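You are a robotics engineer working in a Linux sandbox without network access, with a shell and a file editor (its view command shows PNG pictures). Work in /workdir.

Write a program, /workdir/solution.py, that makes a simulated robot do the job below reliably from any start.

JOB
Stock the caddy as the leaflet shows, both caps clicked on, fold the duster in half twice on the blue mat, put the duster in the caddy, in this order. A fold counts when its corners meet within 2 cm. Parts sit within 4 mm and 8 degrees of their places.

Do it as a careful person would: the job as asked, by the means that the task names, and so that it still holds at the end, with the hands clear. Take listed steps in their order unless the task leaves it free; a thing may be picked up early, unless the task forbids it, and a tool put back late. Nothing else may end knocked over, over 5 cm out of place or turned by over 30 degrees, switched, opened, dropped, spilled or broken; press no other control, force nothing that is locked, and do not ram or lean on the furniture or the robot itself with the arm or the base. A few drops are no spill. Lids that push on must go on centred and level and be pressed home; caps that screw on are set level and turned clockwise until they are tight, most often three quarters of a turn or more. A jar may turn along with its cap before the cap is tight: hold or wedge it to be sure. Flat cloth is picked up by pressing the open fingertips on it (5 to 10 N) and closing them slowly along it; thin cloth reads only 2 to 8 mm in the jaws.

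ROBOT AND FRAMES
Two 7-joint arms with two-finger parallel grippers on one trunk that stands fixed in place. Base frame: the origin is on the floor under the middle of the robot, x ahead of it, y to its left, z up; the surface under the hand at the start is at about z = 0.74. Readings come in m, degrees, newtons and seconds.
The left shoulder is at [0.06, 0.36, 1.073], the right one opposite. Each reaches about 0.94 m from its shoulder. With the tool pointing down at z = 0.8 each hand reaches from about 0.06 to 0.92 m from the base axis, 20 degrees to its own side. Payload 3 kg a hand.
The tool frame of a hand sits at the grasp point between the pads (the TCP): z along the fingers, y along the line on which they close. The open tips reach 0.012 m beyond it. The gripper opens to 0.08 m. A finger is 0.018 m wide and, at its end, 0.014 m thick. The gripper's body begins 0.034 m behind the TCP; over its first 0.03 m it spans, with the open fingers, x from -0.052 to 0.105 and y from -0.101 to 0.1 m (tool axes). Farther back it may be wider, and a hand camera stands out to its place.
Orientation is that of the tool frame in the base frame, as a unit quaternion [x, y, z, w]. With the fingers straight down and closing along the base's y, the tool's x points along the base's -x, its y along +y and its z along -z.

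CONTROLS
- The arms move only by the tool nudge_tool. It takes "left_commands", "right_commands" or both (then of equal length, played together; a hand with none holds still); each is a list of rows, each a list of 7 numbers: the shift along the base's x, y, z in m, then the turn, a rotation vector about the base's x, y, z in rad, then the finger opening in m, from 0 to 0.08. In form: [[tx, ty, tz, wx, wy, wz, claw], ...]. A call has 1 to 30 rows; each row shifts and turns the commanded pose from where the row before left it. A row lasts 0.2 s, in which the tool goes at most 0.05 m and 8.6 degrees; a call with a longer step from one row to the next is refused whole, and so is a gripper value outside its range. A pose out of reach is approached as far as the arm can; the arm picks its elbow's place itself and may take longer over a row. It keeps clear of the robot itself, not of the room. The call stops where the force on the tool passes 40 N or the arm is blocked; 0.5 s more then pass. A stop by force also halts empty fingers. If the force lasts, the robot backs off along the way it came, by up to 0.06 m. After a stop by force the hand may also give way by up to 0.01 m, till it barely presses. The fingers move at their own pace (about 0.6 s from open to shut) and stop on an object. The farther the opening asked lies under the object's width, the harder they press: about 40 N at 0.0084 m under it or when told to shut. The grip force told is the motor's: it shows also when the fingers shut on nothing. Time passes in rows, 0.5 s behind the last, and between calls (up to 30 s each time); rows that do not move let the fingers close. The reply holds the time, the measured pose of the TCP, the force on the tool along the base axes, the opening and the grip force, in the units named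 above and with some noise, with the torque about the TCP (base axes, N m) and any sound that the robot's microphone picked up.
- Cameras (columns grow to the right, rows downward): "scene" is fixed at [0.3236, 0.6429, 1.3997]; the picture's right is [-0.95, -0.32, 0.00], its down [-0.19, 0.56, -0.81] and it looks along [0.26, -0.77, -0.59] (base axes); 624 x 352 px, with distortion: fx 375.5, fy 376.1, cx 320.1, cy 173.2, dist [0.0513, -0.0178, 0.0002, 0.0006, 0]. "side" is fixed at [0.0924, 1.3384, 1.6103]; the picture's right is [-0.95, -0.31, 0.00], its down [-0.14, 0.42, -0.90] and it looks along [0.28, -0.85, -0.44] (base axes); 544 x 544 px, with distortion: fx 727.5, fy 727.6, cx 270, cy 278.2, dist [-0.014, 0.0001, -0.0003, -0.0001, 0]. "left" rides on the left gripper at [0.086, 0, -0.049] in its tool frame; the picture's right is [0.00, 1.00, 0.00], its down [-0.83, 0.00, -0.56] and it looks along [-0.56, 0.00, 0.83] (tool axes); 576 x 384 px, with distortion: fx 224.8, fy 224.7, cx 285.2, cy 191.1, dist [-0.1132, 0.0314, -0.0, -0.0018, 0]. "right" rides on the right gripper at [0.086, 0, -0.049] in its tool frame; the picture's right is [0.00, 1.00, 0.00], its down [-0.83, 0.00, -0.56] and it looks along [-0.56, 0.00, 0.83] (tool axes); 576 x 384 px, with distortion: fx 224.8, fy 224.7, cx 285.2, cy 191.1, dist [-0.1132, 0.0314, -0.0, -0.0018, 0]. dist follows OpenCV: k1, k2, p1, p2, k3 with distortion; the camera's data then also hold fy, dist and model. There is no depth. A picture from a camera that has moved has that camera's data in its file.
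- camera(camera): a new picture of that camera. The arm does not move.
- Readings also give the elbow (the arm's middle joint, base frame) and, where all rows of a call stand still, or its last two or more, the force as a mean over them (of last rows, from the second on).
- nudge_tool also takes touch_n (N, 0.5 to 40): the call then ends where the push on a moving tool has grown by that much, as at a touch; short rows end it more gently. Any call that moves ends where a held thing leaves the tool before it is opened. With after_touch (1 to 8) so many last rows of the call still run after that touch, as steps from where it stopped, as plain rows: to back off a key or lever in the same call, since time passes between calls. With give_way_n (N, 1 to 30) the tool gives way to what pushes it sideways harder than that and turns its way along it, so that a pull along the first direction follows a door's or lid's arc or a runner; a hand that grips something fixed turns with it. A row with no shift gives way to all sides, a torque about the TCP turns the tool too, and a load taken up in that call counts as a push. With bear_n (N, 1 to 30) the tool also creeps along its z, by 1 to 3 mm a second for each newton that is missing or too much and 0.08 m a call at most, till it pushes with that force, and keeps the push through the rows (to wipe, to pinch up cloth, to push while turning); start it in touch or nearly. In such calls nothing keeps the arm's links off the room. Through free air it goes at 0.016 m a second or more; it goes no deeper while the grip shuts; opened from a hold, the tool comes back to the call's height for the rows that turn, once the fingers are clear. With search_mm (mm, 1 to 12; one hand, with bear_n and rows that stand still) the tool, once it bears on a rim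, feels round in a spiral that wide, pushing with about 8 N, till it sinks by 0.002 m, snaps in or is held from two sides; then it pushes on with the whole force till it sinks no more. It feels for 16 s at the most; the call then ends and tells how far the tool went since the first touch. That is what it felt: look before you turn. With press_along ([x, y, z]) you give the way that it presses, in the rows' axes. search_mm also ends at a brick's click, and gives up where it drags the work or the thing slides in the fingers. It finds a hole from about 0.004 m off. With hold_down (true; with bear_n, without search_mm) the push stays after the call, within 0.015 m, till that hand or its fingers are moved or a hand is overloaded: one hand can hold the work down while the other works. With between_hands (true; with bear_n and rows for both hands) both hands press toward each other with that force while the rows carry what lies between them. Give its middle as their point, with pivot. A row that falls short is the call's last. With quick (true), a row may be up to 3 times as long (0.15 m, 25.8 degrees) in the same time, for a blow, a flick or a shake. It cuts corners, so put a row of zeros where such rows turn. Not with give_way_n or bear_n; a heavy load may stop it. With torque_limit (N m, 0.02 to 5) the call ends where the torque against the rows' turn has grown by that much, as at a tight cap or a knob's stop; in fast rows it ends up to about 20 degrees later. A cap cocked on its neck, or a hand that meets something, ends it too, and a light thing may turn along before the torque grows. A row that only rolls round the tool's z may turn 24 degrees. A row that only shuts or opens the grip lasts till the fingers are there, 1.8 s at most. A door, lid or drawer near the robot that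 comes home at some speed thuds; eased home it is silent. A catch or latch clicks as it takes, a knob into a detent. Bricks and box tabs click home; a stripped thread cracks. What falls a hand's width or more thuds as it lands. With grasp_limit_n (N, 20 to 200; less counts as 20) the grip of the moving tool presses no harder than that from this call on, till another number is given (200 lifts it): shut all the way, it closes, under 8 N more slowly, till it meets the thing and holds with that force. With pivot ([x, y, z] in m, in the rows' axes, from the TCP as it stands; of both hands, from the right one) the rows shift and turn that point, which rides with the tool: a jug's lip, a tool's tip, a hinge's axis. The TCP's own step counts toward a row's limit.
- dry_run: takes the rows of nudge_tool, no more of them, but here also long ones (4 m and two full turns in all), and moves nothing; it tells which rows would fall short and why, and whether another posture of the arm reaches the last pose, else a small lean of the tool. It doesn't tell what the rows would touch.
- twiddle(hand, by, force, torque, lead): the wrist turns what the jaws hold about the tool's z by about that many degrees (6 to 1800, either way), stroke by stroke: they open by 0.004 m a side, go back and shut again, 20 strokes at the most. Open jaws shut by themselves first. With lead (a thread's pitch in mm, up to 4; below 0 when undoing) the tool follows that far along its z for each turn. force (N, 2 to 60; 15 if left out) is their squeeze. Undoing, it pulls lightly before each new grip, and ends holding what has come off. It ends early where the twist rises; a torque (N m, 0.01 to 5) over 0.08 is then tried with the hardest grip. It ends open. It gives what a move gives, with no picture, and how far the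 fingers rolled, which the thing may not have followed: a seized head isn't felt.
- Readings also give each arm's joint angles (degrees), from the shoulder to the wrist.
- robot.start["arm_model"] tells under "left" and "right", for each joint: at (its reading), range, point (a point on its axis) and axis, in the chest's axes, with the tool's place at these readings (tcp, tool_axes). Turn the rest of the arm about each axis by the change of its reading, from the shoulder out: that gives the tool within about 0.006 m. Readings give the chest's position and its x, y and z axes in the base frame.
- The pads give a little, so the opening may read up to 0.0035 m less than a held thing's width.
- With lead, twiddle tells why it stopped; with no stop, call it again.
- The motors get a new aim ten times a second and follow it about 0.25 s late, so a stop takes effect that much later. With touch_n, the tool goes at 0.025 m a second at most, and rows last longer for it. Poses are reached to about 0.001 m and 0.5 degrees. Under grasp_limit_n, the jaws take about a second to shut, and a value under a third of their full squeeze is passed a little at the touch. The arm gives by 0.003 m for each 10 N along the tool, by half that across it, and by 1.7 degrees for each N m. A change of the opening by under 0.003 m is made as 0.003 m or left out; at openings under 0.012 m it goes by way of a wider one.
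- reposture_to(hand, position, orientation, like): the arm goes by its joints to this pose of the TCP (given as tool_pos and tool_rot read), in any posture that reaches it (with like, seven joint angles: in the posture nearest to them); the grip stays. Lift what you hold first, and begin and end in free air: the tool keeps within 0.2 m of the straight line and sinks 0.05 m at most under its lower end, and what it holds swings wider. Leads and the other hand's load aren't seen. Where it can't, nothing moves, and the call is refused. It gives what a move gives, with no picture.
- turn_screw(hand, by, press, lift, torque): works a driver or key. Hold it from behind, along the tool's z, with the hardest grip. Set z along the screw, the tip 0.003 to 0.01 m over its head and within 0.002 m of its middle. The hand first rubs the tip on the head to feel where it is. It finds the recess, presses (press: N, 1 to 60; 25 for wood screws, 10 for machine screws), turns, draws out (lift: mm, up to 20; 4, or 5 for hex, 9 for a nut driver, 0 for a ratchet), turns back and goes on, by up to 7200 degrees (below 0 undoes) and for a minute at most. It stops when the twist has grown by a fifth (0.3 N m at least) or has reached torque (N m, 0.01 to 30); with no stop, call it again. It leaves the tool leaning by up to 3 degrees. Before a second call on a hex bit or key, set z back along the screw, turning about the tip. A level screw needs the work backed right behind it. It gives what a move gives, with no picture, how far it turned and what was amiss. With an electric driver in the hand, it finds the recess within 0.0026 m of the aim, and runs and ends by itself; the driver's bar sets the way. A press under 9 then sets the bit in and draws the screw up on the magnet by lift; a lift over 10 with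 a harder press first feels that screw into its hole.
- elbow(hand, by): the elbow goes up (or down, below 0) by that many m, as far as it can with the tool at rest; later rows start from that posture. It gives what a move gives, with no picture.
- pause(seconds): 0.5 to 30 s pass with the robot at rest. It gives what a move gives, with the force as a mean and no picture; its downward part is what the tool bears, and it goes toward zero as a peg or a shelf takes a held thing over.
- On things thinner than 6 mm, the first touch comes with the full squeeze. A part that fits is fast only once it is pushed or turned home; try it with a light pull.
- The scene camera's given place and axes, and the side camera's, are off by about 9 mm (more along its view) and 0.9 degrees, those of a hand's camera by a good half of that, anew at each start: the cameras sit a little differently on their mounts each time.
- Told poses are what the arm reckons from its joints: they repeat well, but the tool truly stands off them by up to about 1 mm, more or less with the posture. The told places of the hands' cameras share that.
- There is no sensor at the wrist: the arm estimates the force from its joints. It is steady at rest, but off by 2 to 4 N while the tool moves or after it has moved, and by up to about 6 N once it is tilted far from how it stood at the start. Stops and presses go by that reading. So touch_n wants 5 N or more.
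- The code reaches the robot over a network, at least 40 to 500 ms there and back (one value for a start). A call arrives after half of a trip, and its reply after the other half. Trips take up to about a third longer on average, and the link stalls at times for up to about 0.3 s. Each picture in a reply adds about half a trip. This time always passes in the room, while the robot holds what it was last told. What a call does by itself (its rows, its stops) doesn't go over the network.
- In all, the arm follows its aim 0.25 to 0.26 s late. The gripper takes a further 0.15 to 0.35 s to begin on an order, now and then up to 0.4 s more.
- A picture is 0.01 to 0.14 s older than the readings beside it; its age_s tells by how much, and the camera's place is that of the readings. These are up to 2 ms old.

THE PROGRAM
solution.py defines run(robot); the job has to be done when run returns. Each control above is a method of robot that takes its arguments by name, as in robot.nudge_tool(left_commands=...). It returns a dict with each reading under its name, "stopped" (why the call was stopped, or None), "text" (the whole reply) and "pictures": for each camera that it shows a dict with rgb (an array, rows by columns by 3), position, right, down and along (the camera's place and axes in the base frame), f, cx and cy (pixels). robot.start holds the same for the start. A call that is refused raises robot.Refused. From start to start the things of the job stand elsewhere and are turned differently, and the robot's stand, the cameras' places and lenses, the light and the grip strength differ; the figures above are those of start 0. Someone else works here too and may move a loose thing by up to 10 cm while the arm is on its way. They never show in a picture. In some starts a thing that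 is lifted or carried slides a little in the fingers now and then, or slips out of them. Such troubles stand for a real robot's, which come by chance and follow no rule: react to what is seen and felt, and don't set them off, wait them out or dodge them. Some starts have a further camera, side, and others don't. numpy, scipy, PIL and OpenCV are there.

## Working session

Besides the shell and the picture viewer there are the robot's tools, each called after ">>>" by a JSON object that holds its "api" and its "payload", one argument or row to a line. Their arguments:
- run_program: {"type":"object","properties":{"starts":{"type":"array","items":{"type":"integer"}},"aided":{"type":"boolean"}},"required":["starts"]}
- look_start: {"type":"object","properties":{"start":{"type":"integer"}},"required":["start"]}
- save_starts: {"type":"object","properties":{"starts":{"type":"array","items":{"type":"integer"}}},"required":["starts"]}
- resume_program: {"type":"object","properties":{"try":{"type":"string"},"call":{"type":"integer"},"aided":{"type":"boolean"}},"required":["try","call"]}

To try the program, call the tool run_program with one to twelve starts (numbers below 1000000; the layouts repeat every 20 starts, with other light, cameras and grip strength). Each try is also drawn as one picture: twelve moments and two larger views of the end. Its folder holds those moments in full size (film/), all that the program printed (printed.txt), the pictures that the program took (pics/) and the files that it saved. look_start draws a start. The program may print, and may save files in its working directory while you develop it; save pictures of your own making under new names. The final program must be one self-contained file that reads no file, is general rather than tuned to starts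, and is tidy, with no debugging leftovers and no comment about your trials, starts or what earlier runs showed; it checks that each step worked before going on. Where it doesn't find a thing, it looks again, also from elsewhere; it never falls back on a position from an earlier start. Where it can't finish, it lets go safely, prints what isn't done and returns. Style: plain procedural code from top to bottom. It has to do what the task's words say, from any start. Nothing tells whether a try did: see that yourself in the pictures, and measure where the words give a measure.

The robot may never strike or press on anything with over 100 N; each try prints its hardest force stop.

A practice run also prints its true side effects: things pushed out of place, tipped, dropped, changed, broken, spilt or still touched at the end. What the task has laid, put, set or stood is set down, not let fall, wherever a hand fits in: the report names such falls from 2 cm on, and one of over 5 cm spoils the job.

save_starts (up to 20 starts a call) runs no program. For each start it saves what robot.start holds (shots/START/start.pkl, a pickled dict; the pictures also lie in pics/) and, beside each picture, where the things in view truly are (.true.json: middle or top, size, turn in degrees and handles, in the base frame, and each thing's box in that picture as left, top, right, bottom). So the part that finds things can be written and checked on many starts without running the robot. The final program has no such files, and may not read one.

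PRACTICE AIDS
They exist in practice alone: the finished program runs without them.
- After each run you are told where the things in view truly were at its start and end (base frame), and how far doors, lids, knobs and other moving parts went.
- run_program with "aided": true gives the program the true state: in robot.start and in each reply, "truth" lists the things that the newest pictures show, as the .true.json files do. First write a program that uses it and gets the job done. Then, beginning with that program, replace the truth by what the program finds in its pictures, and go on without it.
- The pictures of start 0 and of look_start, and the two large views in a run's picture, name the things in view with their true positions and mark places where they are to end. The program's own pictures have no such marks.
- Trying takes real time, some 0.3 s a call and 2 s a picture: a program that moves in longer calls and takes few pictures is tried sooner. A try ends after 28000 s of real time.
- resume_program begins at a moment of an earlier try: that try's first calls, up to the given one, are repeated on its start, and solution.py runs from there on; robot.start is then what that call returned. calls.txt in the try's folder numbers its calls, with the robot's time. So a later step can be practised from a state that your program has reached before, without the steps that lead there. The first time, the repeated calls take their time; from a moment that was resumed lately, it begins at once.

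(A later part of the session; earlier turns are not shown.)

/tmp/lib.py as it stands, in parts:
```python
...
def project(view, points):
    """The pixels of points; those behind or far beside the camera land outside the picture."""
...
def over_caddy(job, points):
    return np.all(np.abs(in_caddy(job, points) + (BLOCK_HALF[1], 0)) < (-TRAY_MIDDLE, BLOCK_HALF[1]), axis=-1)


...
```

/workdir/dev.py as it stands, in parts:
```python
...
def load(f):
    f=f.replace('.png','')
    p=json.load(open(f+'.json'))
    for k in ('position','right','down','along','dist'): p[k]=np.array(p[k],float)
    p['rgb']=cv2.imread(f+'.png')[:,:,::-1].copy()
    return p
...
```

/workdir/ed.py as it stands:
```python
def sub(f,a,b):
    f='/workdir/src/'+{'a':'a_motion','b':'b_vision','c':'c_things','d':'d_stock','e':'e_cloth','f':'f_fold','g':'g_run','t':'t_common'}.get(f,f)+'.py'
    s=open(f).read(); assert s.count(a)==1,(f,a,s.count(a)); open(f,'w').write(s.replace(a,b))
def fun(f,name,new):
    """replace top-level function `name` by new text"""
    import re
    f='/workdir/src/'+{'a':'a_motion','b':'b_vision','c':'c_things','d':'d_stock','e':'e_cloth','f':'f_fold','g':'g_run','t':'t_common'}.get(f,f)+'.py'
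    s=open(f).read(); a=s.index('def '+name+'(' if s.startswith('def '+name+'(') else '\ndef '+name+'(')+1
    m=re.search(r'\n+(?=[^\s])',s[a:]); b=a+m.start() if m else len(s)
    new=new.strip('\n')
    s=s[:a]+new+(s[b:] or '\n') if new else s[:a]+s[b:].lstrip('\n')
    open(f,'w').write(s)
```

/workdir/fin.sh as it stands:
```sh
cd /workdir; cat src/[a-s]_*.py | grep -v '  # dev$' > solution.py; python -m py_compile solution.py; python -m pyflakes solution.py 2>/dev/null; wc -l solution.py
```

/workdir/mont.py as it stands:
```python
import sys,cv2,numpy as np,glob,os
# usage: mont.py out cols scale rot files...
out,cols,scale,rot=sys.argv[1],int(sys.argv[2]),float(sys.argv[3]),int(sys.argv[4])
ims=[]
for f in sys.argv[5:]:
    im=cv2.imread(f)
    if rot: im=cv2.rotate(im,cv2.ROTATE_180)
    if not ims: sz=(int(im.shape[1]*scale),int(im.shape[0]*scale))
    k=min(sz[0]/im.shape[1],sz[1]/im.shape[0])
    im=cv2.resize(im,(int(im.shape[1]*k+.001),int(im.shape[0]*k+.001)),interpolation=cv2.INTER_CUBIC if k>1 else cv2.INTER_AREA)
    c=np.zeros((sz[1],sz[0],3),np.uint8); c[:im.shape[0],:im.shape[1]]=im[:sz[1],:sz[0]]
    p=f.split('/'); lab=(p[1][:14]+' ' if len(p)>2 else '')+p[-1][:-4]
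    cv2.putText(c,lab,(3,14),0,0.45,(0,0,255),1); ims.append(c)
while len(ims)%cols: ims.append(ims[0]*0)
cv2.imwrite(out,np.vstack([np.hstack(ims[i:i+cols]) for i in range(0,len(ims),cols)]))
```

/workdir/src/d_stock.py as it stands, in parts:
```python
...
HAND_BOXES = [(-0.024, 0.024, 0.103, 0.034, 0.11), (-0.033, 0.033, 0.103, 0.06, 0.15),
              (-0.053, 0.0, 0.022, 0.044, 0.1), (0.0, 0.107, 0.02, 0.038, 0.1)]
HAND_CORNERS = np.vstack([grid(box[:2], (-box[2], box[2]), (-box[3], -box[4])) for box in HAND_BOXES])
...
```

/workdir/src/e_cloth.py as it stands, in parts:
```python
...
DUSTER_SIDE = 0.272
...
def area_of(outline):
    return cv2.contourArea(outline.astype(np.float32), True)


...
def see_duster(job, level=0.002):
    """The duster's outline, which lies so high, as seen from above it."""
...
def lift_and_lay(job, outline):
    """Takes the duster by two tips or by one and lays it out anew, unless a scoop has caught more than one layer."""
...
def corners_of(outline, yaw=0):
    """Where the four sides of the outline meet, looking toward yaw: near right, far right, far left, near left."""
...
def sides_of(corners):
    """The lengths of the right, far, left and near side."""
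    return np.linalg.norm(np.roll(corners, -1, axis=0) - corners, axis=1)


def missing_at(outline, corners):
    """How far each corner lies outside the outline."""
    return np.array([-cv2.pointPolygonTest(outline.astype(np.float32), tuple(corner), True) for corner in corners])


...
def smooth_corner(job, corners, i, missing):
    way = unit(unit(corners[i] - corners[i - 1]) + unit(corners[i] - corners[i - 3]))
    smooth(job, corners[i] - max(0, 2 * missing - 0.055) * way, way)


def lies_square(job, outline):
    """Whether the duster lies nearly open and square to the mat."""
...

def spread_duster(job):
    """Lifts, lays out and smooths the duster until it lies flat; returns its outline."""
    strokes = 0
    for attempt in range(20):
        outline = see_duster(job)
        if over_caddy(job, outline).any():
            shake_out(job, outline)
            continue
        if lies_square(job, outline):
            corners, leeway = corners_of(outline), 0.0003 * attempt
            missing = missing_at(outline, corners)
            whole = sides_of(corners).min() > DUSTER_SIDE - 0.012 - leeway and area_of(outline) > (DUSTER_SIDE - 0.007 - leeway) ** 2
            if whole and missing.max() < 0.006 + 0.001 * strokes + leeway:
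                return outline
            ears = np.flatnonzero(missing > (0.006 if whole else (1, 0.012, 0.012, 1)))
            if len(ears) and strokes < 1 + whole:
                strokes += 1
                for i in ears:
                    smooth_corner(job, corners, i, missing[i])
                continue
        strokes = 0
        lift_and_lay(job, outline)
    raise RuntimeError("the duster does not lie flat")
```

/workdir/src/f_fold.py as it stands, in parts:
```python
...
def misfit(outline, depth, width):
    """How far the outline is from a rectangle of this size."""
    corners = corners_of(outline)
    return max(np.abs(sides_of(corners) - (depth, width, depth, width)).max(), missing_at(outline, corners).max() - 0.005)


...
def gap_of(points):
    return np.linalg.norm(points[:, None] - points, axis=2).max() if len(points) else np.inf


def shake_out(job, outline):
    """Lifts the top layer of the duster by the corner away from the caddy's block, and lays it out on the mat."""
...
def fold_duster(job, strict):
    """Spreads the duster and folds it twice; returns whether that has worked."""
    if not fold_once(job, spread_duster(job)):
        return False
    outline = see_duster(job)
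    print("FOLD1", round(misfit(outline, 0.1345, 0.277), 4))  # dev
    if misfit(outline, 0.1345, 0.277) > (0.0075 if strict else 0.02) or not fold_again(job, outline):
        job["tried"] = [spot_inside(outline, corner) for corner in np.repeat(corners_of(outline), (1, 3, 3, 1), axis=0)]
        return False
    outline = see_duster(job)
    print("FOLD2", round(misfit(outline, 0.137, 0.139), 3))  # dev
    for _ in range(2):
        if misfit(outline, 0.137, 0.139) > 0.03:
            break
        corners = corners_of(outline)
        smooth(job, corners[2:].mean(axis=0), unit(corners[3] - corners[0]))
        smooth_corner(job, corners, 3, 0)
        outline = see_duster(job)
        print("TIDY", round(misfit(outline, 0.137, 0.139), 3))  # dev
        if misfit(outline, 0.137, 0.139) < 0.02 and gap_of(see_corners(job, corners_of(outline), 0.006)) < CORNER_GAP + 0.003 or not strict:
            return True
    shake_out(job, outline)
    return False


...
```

```bash
cd /workdir && cp -r src src_bak8 && python - <<'E'
from ed import *
fun('e','spread_duster','''
def spread_duster(job):
    """Lifts, lays out and smooths the duster until it lies flat; returns its outline."""
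    strokes, uncurled = 0, False
    for attempt in range(24):
        outline = see_duster(job)
        if over_caddy(job, outline).any():
            shake_out(job, outline)
            continue
        if lies_square(job, outline):
            corners, leeway = corners_of(outline), 0.00025 * attempt
            missing = missing_at(outline, corners)
            whole = sides_of(corners).min() > DUSTER_SIDE - 0.012 - leeway and area_of(outline) > (DUSTER_SIDE - 0.007 - leeway) ** 2
            if whole and uncurled and missing.max() < 0.006 + 0.001 * strokes + leeway:
                return outline
            # The near corners, by which it was held, may be curled up although they look whole from above.
            ears = [i for i in (1, 2) if missing[i] > (0.006 if whole else 0.012)]
            ears += [i for i in (3, 0) if whole and (missing[i] > 0.006 or not uncurled)]
            if ears and strokes < 1 + whole:
                strokes, uncurled = strokes + 1, whole
                for i in ears:
                    smooth_corner(job, corners, i, missing[i])
                continue
        strokes, uncurled = 0, False
        lift_and_lay(job, outline)
    raise RuntimeError("the duster does not lie flat")
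''')
sub('d','(0.0, 0.107, 0.02, 0.038, 0.1)]','(0.0, 0.107, 0.028, 0.038, 0.1)]')
sub('f','''        if misfit(outline, 0.137, 0.139) < 0.02 and gap_of(''','''        # The slanted view overstates the gap to a corner that stands up.
        if misfit(outline, 0.137, 0.139) < 0.02 and gap_of(''')
E
sh fin.sh; cat ll.sh fs.py rs.py
```

```text
1736 solution.py
# ll.sh N : logs of last N runs, short
cd /workdir; for d in $(ls -d runs/* | tail -$1); do echo "== $d"; grep -v -E '^ *$|^STATE' $d/printed.txt | sed -E 's/stopped in row [0-9]+//; s/; the commanded.*//' | cut -c1-230; done; date
# fs.py prefixes : true corner offsets (BL BR AR rel. AL) after fold 1, fold 2 and in the tray
import sys,glob,re,numpy as np
f=lambda v:'('+' '.join(str(int(round(x))) for x in v)+')'
for pre in sys.argv[1:]:
  for d in sorted(glob.glob('runs/'+pre+'*')):
    L=open(d+'/printed.txt').read().split('\n'); out=d[5:].replace('start',''); sees=[]; took=''
    for l in L:
        if l.startswith('SEE'):
            C=np.array([list(map(int,m.split())) for m in re.findall(r'\((-?\d+ -?\d+ -?\d+)\)',l)],float)
            Q=np.array(re.findall(r'-?\d+',l.split('Q')[1])[:8],float).reshape(4,2); sees.append((C,Q,l.split()[1]))
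        if l.startswith('  took'): took=[round(1000*float(x)) for x in re.findall(r"'[rl]': ([\d.]+)",l)][::-1]
        if l.startswith('FOLD1'):
            C,Q,n=sees[-1]; C0=sees[-2][0]
            if not len(C): out+=f"\n #{n} {l}"; continue
            near=np.argsort(C0[:,0])[:2]; far=np.argsort(C0[:,0])[2:]
            BR,BL=near[np.argsort(C0[near,1])]; AR,AL=far[np.argsort(C0[far,1])]
            out+=f"\n #{n} m{1000*float(l[6:]):.0f} L{f((C[BL]-C[AL])[:2])} R{f((C[BR]-C[AR])[:2])}"
        if l.startswith(('FOLD2','TRAY','TIDY','FIXED')):
            C,Q,n=sees[-1]
            if not len(C): out+=f" #{n} {l}"; continue
            k=np.argmin(np.linalg.norm(Q-C[AL,:2],axis=1)); u=Q[k-1]-Q[k]; u/=np.linalg.norm(u); R=np.array([[*u,0],[-u[1],u[0],0],[0,0,1]])
            D=((C[[BL,BR,AR]]-C[AL])@R.T); G=C[:,None]-C
            tag={'FOLD2':f'F2 w{took[0]}','TIDY':'S','TRAY':f'\n     T#{n} w{took[0]} m{1000*float(l.split()[1]):.0f}','FIXED':'X'}[l.split()[0]]
            out+=f" |{tag} {''.join(f(x) for x in (D if l[:4] in('TRAY','FIXE') else D[1:,:2]))} {np.linalg.norm(G[...,:2],axis=2).max():.0f}/{np.linalg.norm(G,axis=2).max():.0f}"
        if l.startswith('GAP'): out+=f" est{float(l.split()[2]):.0f}"
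        if l.startswith('STOWED'): out+=' OK'
        if l.startswith(('Stopped','Not done')): out+='\n '+l[:70]
    print(out)
# rs.py try t [state_try] : registers the last nudge call at or before time t as a resume point (src/t_points.py)
import sys,re,os
d,t=sys.argv[1],float(sys.argv[2]); sd=sys.argv[3] if len(sys.argv)>3 else d
c=[l.split() for l in open(f'runs/{d}/calls.txt')]
c=[x for x in c if x[-1] in('nudge_tool','reposture_to') and float(x[1])<=t][-1]
st=[l for l in open(f'runs/{sd}/printed.txt') if l.startswith('STATE')][0][6:].strip()
if not os.path.exists('src/t_points.py'): open('src/t_points.py','w').write('POINTS={}\n')
open('src/t_points.py','a').write(f'POINTS[{c[1]}]={st} # {d} call {c[0]}\n')
print(d,'call',c[0],'t',c[1])
```

>>> {"api": "run_program", "payload": {
  "starts": [301,306,313,314]
}}

```text
start 301: the program ran to its end; ended at 539 s after 252 calls; force stops 0; side effects: none; picture: runs/075_start301/film.png
truly, at the start (base frame, m): screen spray middle [0.753, -0.2, 0.788], turned -52.0 degrees; swab tube middle [0.622, -0.233, 0.775], turned 135.0 degrees; dusting brush middle [0.793, -0.371, 0.777], turned 138.0 degrees; key cleaner middle [0.768, -0.295, 0.78], turned -116.0 degrees; spray cap middle [0.69, -0.203, 0.753], turned 39.0 degrees; tube cap middle [0.583, -0.135, 0.748], turned 86.0 degrees; duster middle [0.605, 0.035, 0.766], its own corners [[0.566, 0.007, 0.741], [0.628, -0.037, 0.741], [0.588, -0.048, 0.756], [0.628, 0.112, 0.741]], 17% lying open; blue mat top [0.747, -0.157, 0.74], turned -90.0 degrees; caddy top [0.542, -0.386, 0.744], turned -90.0 degrees; caddy middle [0.574, -0.386, 0.752], turned -90.0 degrees; postal box lid flap middle [0.602, 0.3, 0.741], turned to 0.0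 degrees (shut 90.0, open 0.0); caddy leaflet middle [0.924, -0.058, 0.873], turned -98.0 degrees; keyboard middle [0.29, -0.708, 1.044], turned -180.0 degrees
truly, at the end (base frame, m): screen spray middle [0.665, -0.321, 0.792], turned -54.0 degrees; swab tube middle [0.667, -0.37, 0.779], turned 136.0 degrees; dusting brush middle [0.666, -0.417, 0.781], turned 156.0 degrees; key cleaner middle [0.667, -0.458, 0.784], turned -100.0 degrees; spray cap middle [0.665, -0.321, 0.831], turned 41.0 degrees; tube cap middle [0.667, -0.37, 0.815], turned 98.0 degrees; duster middle [0.542, -0.375, 0.749], its own corners [[0.475, -0.309, 0.745], [0.476, -0.307, 0.755], [0.475, -0.315, 0.754], [0.476, -0.316, 0.745]], 25% lying open; blue mat top [0.747, -0.157, 0.74], turned -90.0 degrees; caddy top [0.542, -0.385, 0.744], turned -90.0 degrees; caddy middle [0.574, -0.385, 0.752], turned -90.0 degrees; postal box right lid wing middle [0.49, 0.394, 0.741], turned to 0.0 degrees (shut 90.0, open 0.0); postal box right back ear middle [0.48, 0.5, 0.741], turned to 0.0 degrees (shut 90.0, open 0.0); postal box lid middle [0.602, 0.397, 0.741], turned to 0.0 degrees (shut 90.0, open 0.0); postal box back wall middle [0.602, 0.499, 0.741], turned to -0.0 degrees (shut 90.0, open 0.0); postal box lid flap middle [0.602, 0.3, 0.741], turned to 0.0 degrees (shut 90.0, open 0.0); postal box right side middle [0.48, 0.607, 0.741], turned to 0.0 degrees (shut 90.0, open 0.0)
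truly, parts that move: postal box lid flap turns from 90 (shut) to 0 (open) degrees: 0 at the start, 0 to 0 on the way, 0 at the end; postal box right lid wing turns from 90 (shut) to 0 (open) degrees: 0 at the start, 0 to 0 on the way, 0 at the end; postal box right back ear turns from 90 (shut) to 0 (open) degrees: 0 at the start, 0 to 0 on the way, 0 at the end; postal box lid turns from 90 (shut) to 0 (open) degrees: 0 at the start, 0 to 0 on the way, 0 at the end; postal box back wall turns from 90 (shut) to 0 (open) degrees: -0 at the start, -0 to -0 on the way, -0 at the end; postal box right side turns from 90 (shut) to 0 (open) degrees: 0 at the start, 0 to 0 on the way, 0 at the end; postal box left lid wing turns from 90 (shut) to 0 (open) degrees: 0 at the start, 0 to 0 on the way, 0 at the end; postal box left back ear turns from 90 (shut) to 0 (open) degrees: 0 at the start, 0 to 0 on the way, 0 at the end

start 306: the program ran to its end; ended at 1433 s after 583 calls; force stops 1, the hardest at 40 N; side effects: none; picture: runs/075_start306/film.png
truly, at the start (base frame, m): screen spray middle [0.63, -0.144, 0.788], turned 158.0 degrees; swab tube middle [0.754, -0.235, 0.775], turned -166.0 degrees; dusting brush middle [0.777, -0.17, 0.777], turned -19.0 degrees; key cleaner middle [0.8, -0.255, 0.78], turned -94.0 degrees; spray cap middle [0.517, -0.117, 0.753], turned -142.0 degrees; tube cap middle [0.531, -0.169, 0.748], turned -62.0 degrees; duster middle [0.715, -0.009, 0.764], its own corners [[0.678, -0.031, 0.741], [0.734, -0.084, 0.741], [0.723, -0.106, 0.768], [0.758, 0.078, 0.741]], 20% lying open; blue mat top [0.797, -0.157, 0.74], turned -90.0 degrees; caddy top [0.592, -0.386, 0.744], turned -90.0 degrees;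 caddy middle [0.624, -0.386, 0.752], turned -90.0 degrees; postal box lid flap middle [0.652, 0.3, 0.741], turned to 0.0 degrees (shut 90.0, open 0.0); keyboard middle [0.34, -0.708, 1.044], turned -180.0 degrees; postal box lid middle [0.652, 0.397, 0.741], turned to 0.0 degrees (shut 90.0, open 0.0); postal box left lid wing middle [0.764, 0.394, 0.741], turned to 0.0 degrees (shut 90.0, open 0.0); postal box right lid wing middle [0.54, 0.394, 0.741], turned to 0.0 degrees (shut 90.0, open 0.0); postal box back wall middle [0.652, 0.499, 0.741], turned to -0.0 degrees (shut 90.0, open 0.0)
truly, at the end (base frame, m): screen spray middle [0.717, -0.319, 0.792], turned 155.0 degrees; swab tube middle [0.717, -0.37, 0.779], turned -107.0 degrees; dusting brush middle [0.716, -0.416, 0.781], turned 0.0 degrees; key cleaner middle [0.717, -0.457, 0.784], turned -13.0 degrees; spray cap middle [0.717, -0.319, 0.831], turned -145.0 degrees; tube cap middle [0.717, -0.37, 0.815], turned -55.0 degrees; duster middle [0.591, -0.389, 0.749], its own corners [[0.53, -0.324, 0.75], [0.526, -0.324, 0.755], [0.527, -0.323, 0.757], [0.532, -0.321, 0.749]], 25% lying open; blue mat top [0.797, -0.157, 0.74], turned -90.0 degrees; caddy top [0.592, -0.385, 0.744], turned -90.0 degrees; caddy middle [0.624, -0.385, 0.752], turned -90.0 degrees; postal box right lid wing middle [0.54, 0.394, 0.741], turned to 0.0 degrees (shut 90.0, open 0.0); postal box right back ear middle [0.53, 0.5, 0.741], turned to 0.0 degrees (shut 90.0, open 0.0); postal box lid middle [0.652, 0.397, 0.741], turned to 0.0 degrees (shut 90.0, open 0.0); postal box back wall middle [0.652, 0.499, 0.741], turned to -0.0 degrees (shut 90.0, open 0.0); postal box lid flap middle [0.652, 0.3, 0.741], turned to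 0.0 degrees (shut 90.0, open 0.0); postal box right side middle [0.53, 0.607, 0.741], turned to 0.0 degrees (shut 90.0, open 0.0)
truly, parts that move: postal box lid flap turns from 90 (shut) to 0 (open) degrees: 0 at the start, 0 to 0 on the way, 0 at the end; postal box lid turns from 90 (shut) to 0 (open) degrees: 0 at the start, 0 to 0 on the way, 0 at the end; postal box left lid wing turns from 90 (shut) to 0 (open) degrees: 0 at the start, 0 to 0 on the way, 0 at the end; postal box right lid wing turns from 90 (shut) to 0 (open) degrees: 0 at the start, 0 to 0 on the way, 0 at the end; postal box back wall turns from 90 (shut) to 0 (open) degrees: -0 at the start, -0 to -0 on the way, -0 at the end; postal box right back ear turns from 90 (shut) to 0 (open) degrees: 0 at the start, 0 to 0 on the way, 0 at the end; postal box right side turns from 90 (shut) to 0 (open) degrees: 0 at the start, 0 to 0 on the way, 0 at the end; postal box left back ear turns from 90 (shut) to 0 (open) degrees: 0 at the start, 0 to 0 on the way, 0 at the end

start 313: the program ran to its end; ended at 711 s after 294 calls; force stops 0; side effects: none; picture: runs/075_start313/film.png
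truly, at the start (base frame, m): screen spray middle [0.81, -0.144, 0.788], turned -19.0 degrees; swab tube middle [0.864, -0.22, 0.775], turned -90.0 degrees; dusting brush middle [0.678, -0.231, 0.777], turned 40.0 degrees; key cleaner middle [0.825, -0.323, 0.78], turned -90.0 degrees; spray cap middle [0.745, -0.296, 0.753], turned -104.0 degrees; tube cap middle [0.551, -0.259, 0.748], turned 80.0 degrees; duster middle [0.664, 0.009, 0.759], its own corners [[0.63, -0.017, 0.741], [0.711, -0.041, 0.741], [0.657, -0.063, 0.778], [0.684, 0.063, 0.744]], 19% lying open; blue mat top [0.797, -0.207, 0.74], turned -90.0 degrees; caddy top [0.592, -0.436, 0.744], turned -90.0 degrees; caddy middle [0.624, -0.436, 0.752], turned -90.0 degrees; postal box lid flap middle [0.652, 0.25, 0.741], turned to 0.0 degrees (shut 90.0, open 0.0); keyboard middle [0.34, -0.758, 1.044], turned -180.0 degrees; postal box lid middle [0.652, 0.347, 0.741], turned to 0.0 degrees (shut 90.0, open 0.0); postal box right lid wing middle [0.54, 0.344, 0.741], turned to 0.0 degrees (shut 90.0, open 0.0)
truly, at the end (base frame, m): screen spray middle [0.716, -0.368, 0.792], turned -26.0 degrees; swab tube middle [0.716, -0.42, 0.779], turned 23.0 degrees; dusting brush middle [0.716, -0.465, 0.781], turned 49.0 degrees; key cleaner middle [0.716, -0.508, 0.784], turned -82.0 degrees; spray cap middle [0.716, -0.368, 0.831], turned -102.0 degrees; tube cap middle [0.716, -0.42, 0.815], turned 86.0 degrees; duster middle [0.587, -0.432, 0.749], its own corners [[0.529, -0.36, 0.746], [0.527, -0.369, 0.756], [0.53, -0.358, 0.751], [0.528, -0.361, 0.748]], 25% lying open; blue mat top [0.797, -0.207, 0.74], turned -90.0 degrees; caddy top [0.592, -0.435, 0.744], turned -90.0 degrees; caddy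 middle [0.624, -0.435, 0.752], turned -90.0 degrees; postal box right lid wing middle [0.54, 0.344, 0.741], turned to 0.0 degrees (shut 90.0, open 0.0); postal box right back ear middle [0.53, 0.45, 0.741], turned to 0.0 degrees (shut 90.0, open 0.0); postal box lid middle [0.652, 0.347, 0.741], turned to 0.0 degrees (shut 90.0, open 0.0); postal box back wall middle [0.652, 0.449, 0.741], turned to -0.0 degrees (shut 90.0, open 0.0); postal box lid flap middle [0.652, 0.25, 0.741], turned to 0.0 degrees (shut 90.0, open 0.0); postal box right side middle [0.53, 0.557, 0.741], turned to 0.0 degrees (shut 90.0, open 0.0)
truly, parts that move: postal box lid flap turns from 90 (shut) to 0 (open) degrees: 0 at the start, 0 to 0 on the way, 0 at the end; postal box lid turns from 90 (shut) to 0 (open) degrees: 0 at the start, 0 to 0 on the way, 0 at the end; postal box right lid wing turns from 90 (shut) to 0 (open) degrees: 0 at the start, 0 to 0 on the way, 0 at the end; postal box right back ear turns from 90 (shut) to 0 (open) degrees: 0 at the start, 0 to 0 on the way, 0 at the end; postal box back wall turns from 90 (shut) to 0 (open) degrees: -0 at the start, -0 to -0 on the way, -0 at the end; postal box right side turns from 90 (shut) to 0 (open) degrees: 0 at the start, 0 to 0 on the way, 0 at the end; postal box left lid wing turns from 90 (shut) to 0 (open) degrees: 0 at the start, 0 to 0 on the way, 0 at the end; postal box left back ear turns from 90 (shut) to 0 (open) degrees: 0 at the start, 0 to 0 on the way, 0 at the end

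start 314: the program ran to its end; ended at 565 s after 248 calls; force stops 0; side effects: none; picture: runs/075_start314/film.png
truly, at the start (base frame, m): screen spray middle [0.88, -0.48, 0.788], turned -41.0 degrees; swab tube middle [0.788, -0.363, 0.775], turned 90.0 degrees; dusting brush middle [0.678, -0.148, 0.777], turned -46.0 degrees; key cleaner middle [0.766, -0.324, 0.78], turned -81.0 degrees; spray cap middle [0.728, -0.246, 0.753], turned -173.0 degrees; tube cap middle [0.643, -0.257, 0.748], turned 23.0 degrees; duster middle [0.658, -0.018, 0.756], its own corners [[0.614, -0.026, 0.741], [0.667, -0.084, 0.741], [0.71, -0.117, 0.744], [0.706, 0.099, 0.743]], 31% lying open; blue mat top [0.747, -0.208, 0.74], turned -90.0 degrees; caddy top [0.538, -0.447, 0.744], turned -84.0 degrees; keyboard middle [0.29, -0.758, 1.044], turned 180.0 degrees; caddy middle [0.57, -0.444, 0.752], turned -84.0 degrees; postal box lid flap middle [0.602, 0.25, 0.741], turned to 0.0 degrees (shut 90.0, open 0.0); caddy leaflet middle [0.941, -0.163, 0.873], turned -82.0 degrees
truly, at the end (base frame, m): screen spray middle [0.656, -0.368, 0.792], turned -41.0 degrees; swab tube middle [0.661, -0.419, 0.779], turned 47.0 degrees; dusting brush middle [0.665, -0.464, 0.781], turned -37.0 degrees; key cleaner middle [0.669, -0.505, 0.784], turned -83.0 degrees; spray cap middle [0.656, -0.368, 0.831], turned -177.0 degrees; tube cap middle [0.661, -0.419, 0.815], turned 171.0 degrees; duster middle [0.536, -0.443, 0.748], its own corners [[0.464, -0.384, 0.747], [0.464, -0.377, 0.75], [0.464, -0.385, 0.751], [0.464, -0.39, 0.745]], 26% lying open; blue mat top [0.747, -0.208, 0.74], turned -90.0 degrees; caddy top [0.538, -0.447, 0.744], turned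 -84.0 degrees; caddy middle [0.57, -0.444, 0.752], turned -84.0 degrees; postal box right lid wing middle [0.49, 0.344, 0.741], turned to 0.0 degrees (shut 90.0, open 0.0); postal box right back ear middle [0.48, 0.45, 0.741], turned to 0.0 degrees (shut 90.0, open 0.0); postal box lid middle [0.602, 0.347, 0.741], turned to 0.0 degrees (shut 90.0, open 0.0); postal box back wall middle [0.602, 0.449, 0.741], turned to -0.0 degrees (shut 90.0, open 0.0); postal box lid flap middle [0.602, 0.25, 0.741], turned to 0.0 degrees (shut 90.0, open 0.0); postal box right side middle [0.48, 0.557, 0.741], turned to 0.0 degrees (shut 90.0, open 0.0)
truly, parts that move: postal box lid flap turns from 90 (shut) to 0 (open) degrees: 0 at the start, 0 to 0 on the way, 0 at the end; postal box right lid wing turns from 90 (shut) to 0 (open) degrees: 0 at the start, 0 to 0 on the way, 0 at the end; postal box lid turns from 90 (shut) to 0 (open) degrees: 0 at the start, 0 to 0 on the way, 0 at the end; postal box back wall turns from 90 (shut) to 0 (open) degrees: -0 at the start, -0 to -0 on the way, -0 at the end; postal box right back ear turns from 90 (shut) to 0 (open) degrees: 0 at the start, 0 to 0 on the way, 0 at the end; postal box right side turns from 90 (shut) to 0 (open) degrees: 0 at the start, 0 to 0 on the way, 0 at the end; postal box left lid wing turns from 90 (shut) to 0 (open) degrees: 0 at the start, 0 to 0 on the way, 0 at the end; postal box left back ear turns from 90 (shut) to 0 (open) degrees: 0 at the start, 0 to 0 on the way, 0 at the end
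```

```bash
cd /workdir && cp -r src src_bak9 && cp solution.py src_bak9/solution_075.py && cat runs/075_start306/printed.txt; ls runs/075_start306 runs/075_start306/pics | head -30; ls runs/075_start306/pics | wc -l; cat pm.py pt.py cz.py
```

```text
runs/075_start306:
calls.txt
film
film.png
pics
printed.txt
solution.py

runs/075_start306/pics:
000_left.json
000_left.png
000_right.json
000_right.png
000_scene.json
000_scene.png
000_side.json
000_side.png
003_left.json
003_left.png
004_right.json
004_right.png
008_right.json
008_right.png
010_right.json
010_right.png
013_right.json
013_right.png
015_right.json
015_right.png
018_right.json
140
# usage: pm.py rundir t0 t1 [cols scale]  -> montage of program pictures in that time span
import sys,glob,os,subprocess
d,t0,t1=sys.argv[1],float(sys.argv[2]),float(sys.argv[3])
ts=[float(l.split()[1]) for l in open(d+'/calls.txt') if l.split()[-1]=='camera']
fs=sorted(f for f in glob.glob(d+'/pics/*.png') if not os.path.basename(f).startswith('000'))
ts=ts[len(ts)-len(fs):]
sel=[(t,f) for t,f in zip(ts,fs) if t0<=t<=t1]
print([(t,os.path.basename(f)[:5]) for t,f in sel])
subprocess.run(['python','mont.py','v/a.png',*(sys.argv[4:6] or ['2','1']),'1']+[f for t,f in sel])
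# pt.py run:t[:x0,y0,x1,y1] ... -> crops of hand pictures nearest to the times, v/a.png ; run:sN = see pic
import sys,glob,os,cv2,numpy as np
ims=[]
for a in sys.argv[1:]:
    r,t,*box=a.split(':'); d=glob.glob('runs/'+r+'*')[0]
    if t[0]=='s': im=cv2.imread(f'{d}/see{int(t[1:]):02d}.png')
    else:
        ts=[float(l.split()[1]) for l in open(d+'/calls.txt') if l.split()[-1]=='camera']
        fs=sorted((f for f in glob.glob(d+'/pics/*.png') if not os.path.basename(f).startswith('000')),key=lambda f:int(os.path.basename(f).split('_')[0]))
        ts=ts[len(ts)-len(fs):]; f=fs[int(np.argmin(np.abs(np.array(ts)-float(t))))]
        im=cv2.imread(f)
        if 'scene' not in f and 'side' not in f: im=cv2.rotate(im,cv2.ROTATE_180)
        x0,y0,x1,y1=map(int,box[0].split(',')) if box else (170,60,410,300); im=im[y0:y1,x0:x1]
    im=cv2.resize(np.clip(im*1.3,0,255).astype(np.uint8),(380,380),interpolation=cv2.INTER_CUBIC); cv2.putText(im,a,(2,12),0,.45,(0,0,255)); ims.append(im)
n=min(4,len(ims))
while len(ims)%n: ims.append(ims[0]*0)
cv2.imwrite('v/a.png',np.vstack([np.hstack(ims[i:i+n]) for i in range(0,len(ims),n)]))
# cz.py run:idx ... : close views (npz) cropped round the corner, true corners marked -> v/a.png
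import sys,glob,cv2,numpy as np, solution as S
ims=[]
for a in sys.argv[1:]:
    r,n=a.split(':'); d=glob.glob('runs/'+r.replace('_','_start')+'*')[0]
    if n[0]=='s': im=cv2.imread(f'{d}/see{int(n[1:]):02d}.png')[30:290,30:290]
    else:
        z=np.load(f'{d}/close{int(n):02d}.npz'); v={k:z[k] for k in ('place','axes','lens','dist')}
        t=np.arange(-.03,.07,.00032); X=S.at(z['c'],z['level'])+np.c_[S.grid(t[::-1],t)@z['ways'],np.zeros(len(t)**2)].reshape(len(t),len(t),3)
        im=cv2.remap(z['rgb'][:,:,::-1].copy(),S.project(v,X).astype(np.float32),None,cv2.INTER_CUBIC)
    im=np.clip(im*(225/np.percentile(im,97)),0,255).astype(np.uint8)
    if n[0]!='s':
        for i,p in enumerate(z['corners']):
            q=v['place']+(p-v['place'])*(S.TABLE+z['level']-v['place'][2])/(p[2]-v['place'][2]); u=np.linalg.solve(z['ways'].T,q[:2]-z['c'])
            px=(int((u[1]+.03)/.00032),int((.07-u[0])/.00032)); cv2.circle(im,px,2,(0,0,255),-1); cv2.putText(im,'%d'%(p[2]*1000-740),px,0,.35,(255,0,0))
    im=cv2.resize(im,(312,312),interpolation=cv2.INTER_CUBIC); cv2.putText(im,a,(2,12),0,.45,(0,0,0)); ims.append(im)
n=min(5,len(ims))
while len(ims)%n: ims.append(ims[0]*0)
cv2.imwrite('v/a.png',np.vstack([np.hstack(ims[i:i+n]) for i in range(0,len(ims),n)]))
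```

View /workdir/runs/075_start306/film.png

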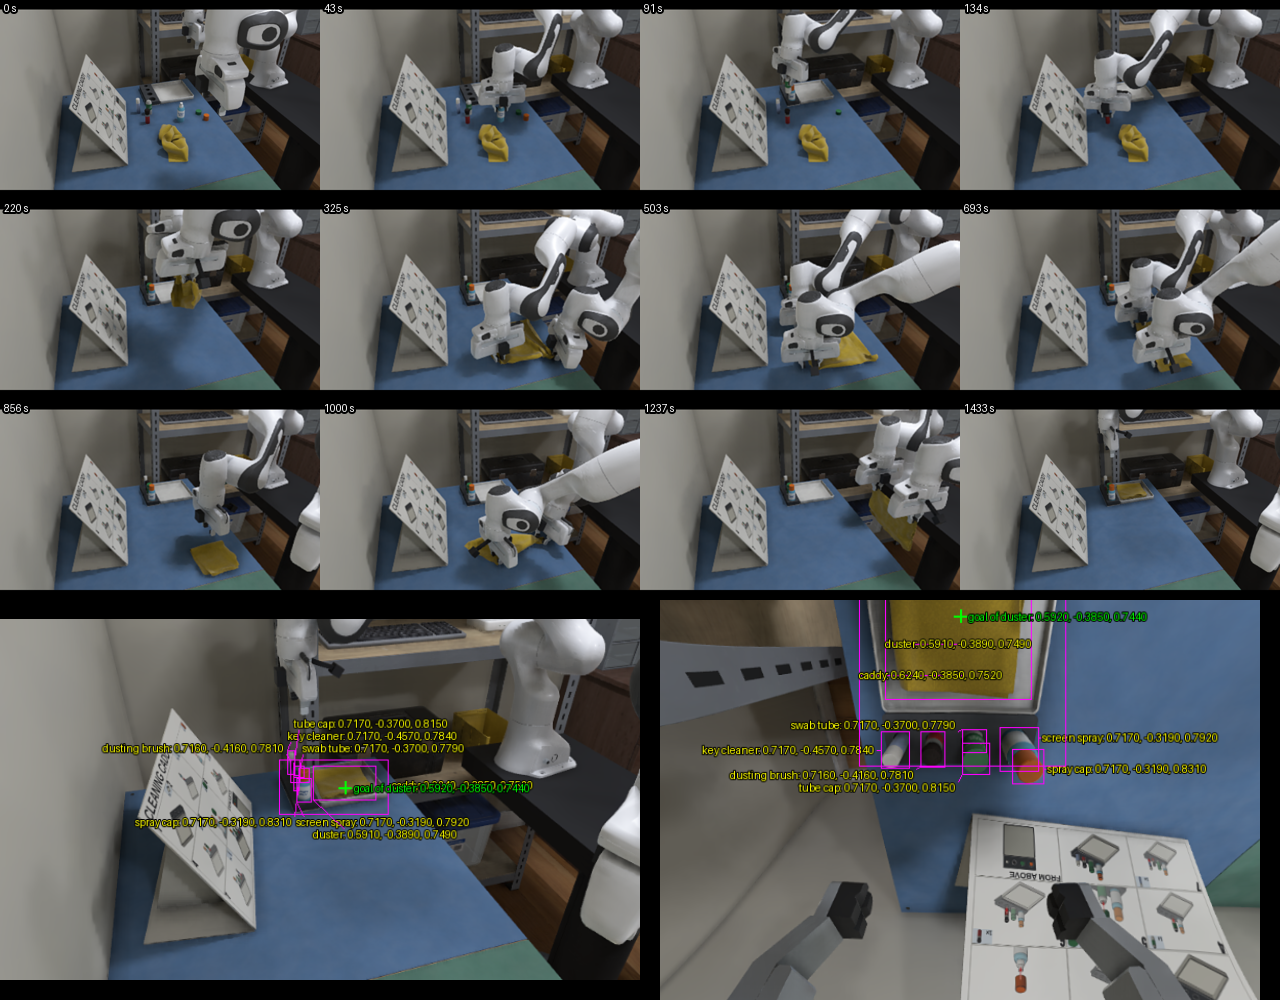

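```bash
cd /workdir && cat > ov.py <<'E'
# ov.py run_start [size] [t0 t1]: overhead crops of the duster from a run's own pictures -> v/a.png
import sys,glob,os,json,cv2,numpy as np, solution as S
d=glob.glob('runs/'+sys.argv[1].replace('_','_start')+'*')[0]; N=int(sys.argv[2]) if len(sys.argv)>2 else 160
t0,t1=map(float,sys.argv[3:5]) if len(sys.argv)>4 else (0,1e9)
ts=[float(l.split()[1]) for l in open(d+'/calls.txt') if l.split()[-1]=='camera']
fs=sorted((f for f in glob.glob(d+'/pics/*.png') if not os.path.basename(f).startswith('000')),key=lambda f:int(os.path.basename(f).split('_')[0]))
ts=ts[len(ts)-len(fs):]; ims=[]
for t,f in zip(ts,fs):
    j=json.load(open(f[:-3]+'json'))
    if not t0<=t<=t1 or 'right' not in f or j['position'][2]<1.04 or j['along'][2]>-.97 or t<60: continue
    v={'place':np.array(j['position']),'axes':np.array([j['right'],j['down'],j['along']]),'lens':np.array([[j['f'],0,j['cx']],[0,j['fy'],j['cy']],[0,0,1]]),'dist':np.array(j['dist'])}
    c=v['place']; s=np.linspace(-.2,.2,N); X=np.stack(np.broadcast_arrays(c[0]-s[:,None],c[1]-s[None,:],.742),-1)
    im=cv2.remap(cv2.imread(f),S.project(v,X).astype(np.float32),None,cv2.INTER_CUBIC); im=np.clip(im*(225/np.percentile(im,98)),0,255).astype(np.uint8)
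    cv2.putText(im,'%d'%t,(2,12),0,.45,(255,255,255)); ims.append(im)
n=min(1440//N,len(ims))
while len(ims)%n: ims.append(ims[0]*0)
cv2.imwrite('v/a.png',np.vstack([np.hstack(ims[i:i+n]) for i in range(0,len(ims),n)]))
E
python ov.py 075_306 160
```

```text
(no output)
```

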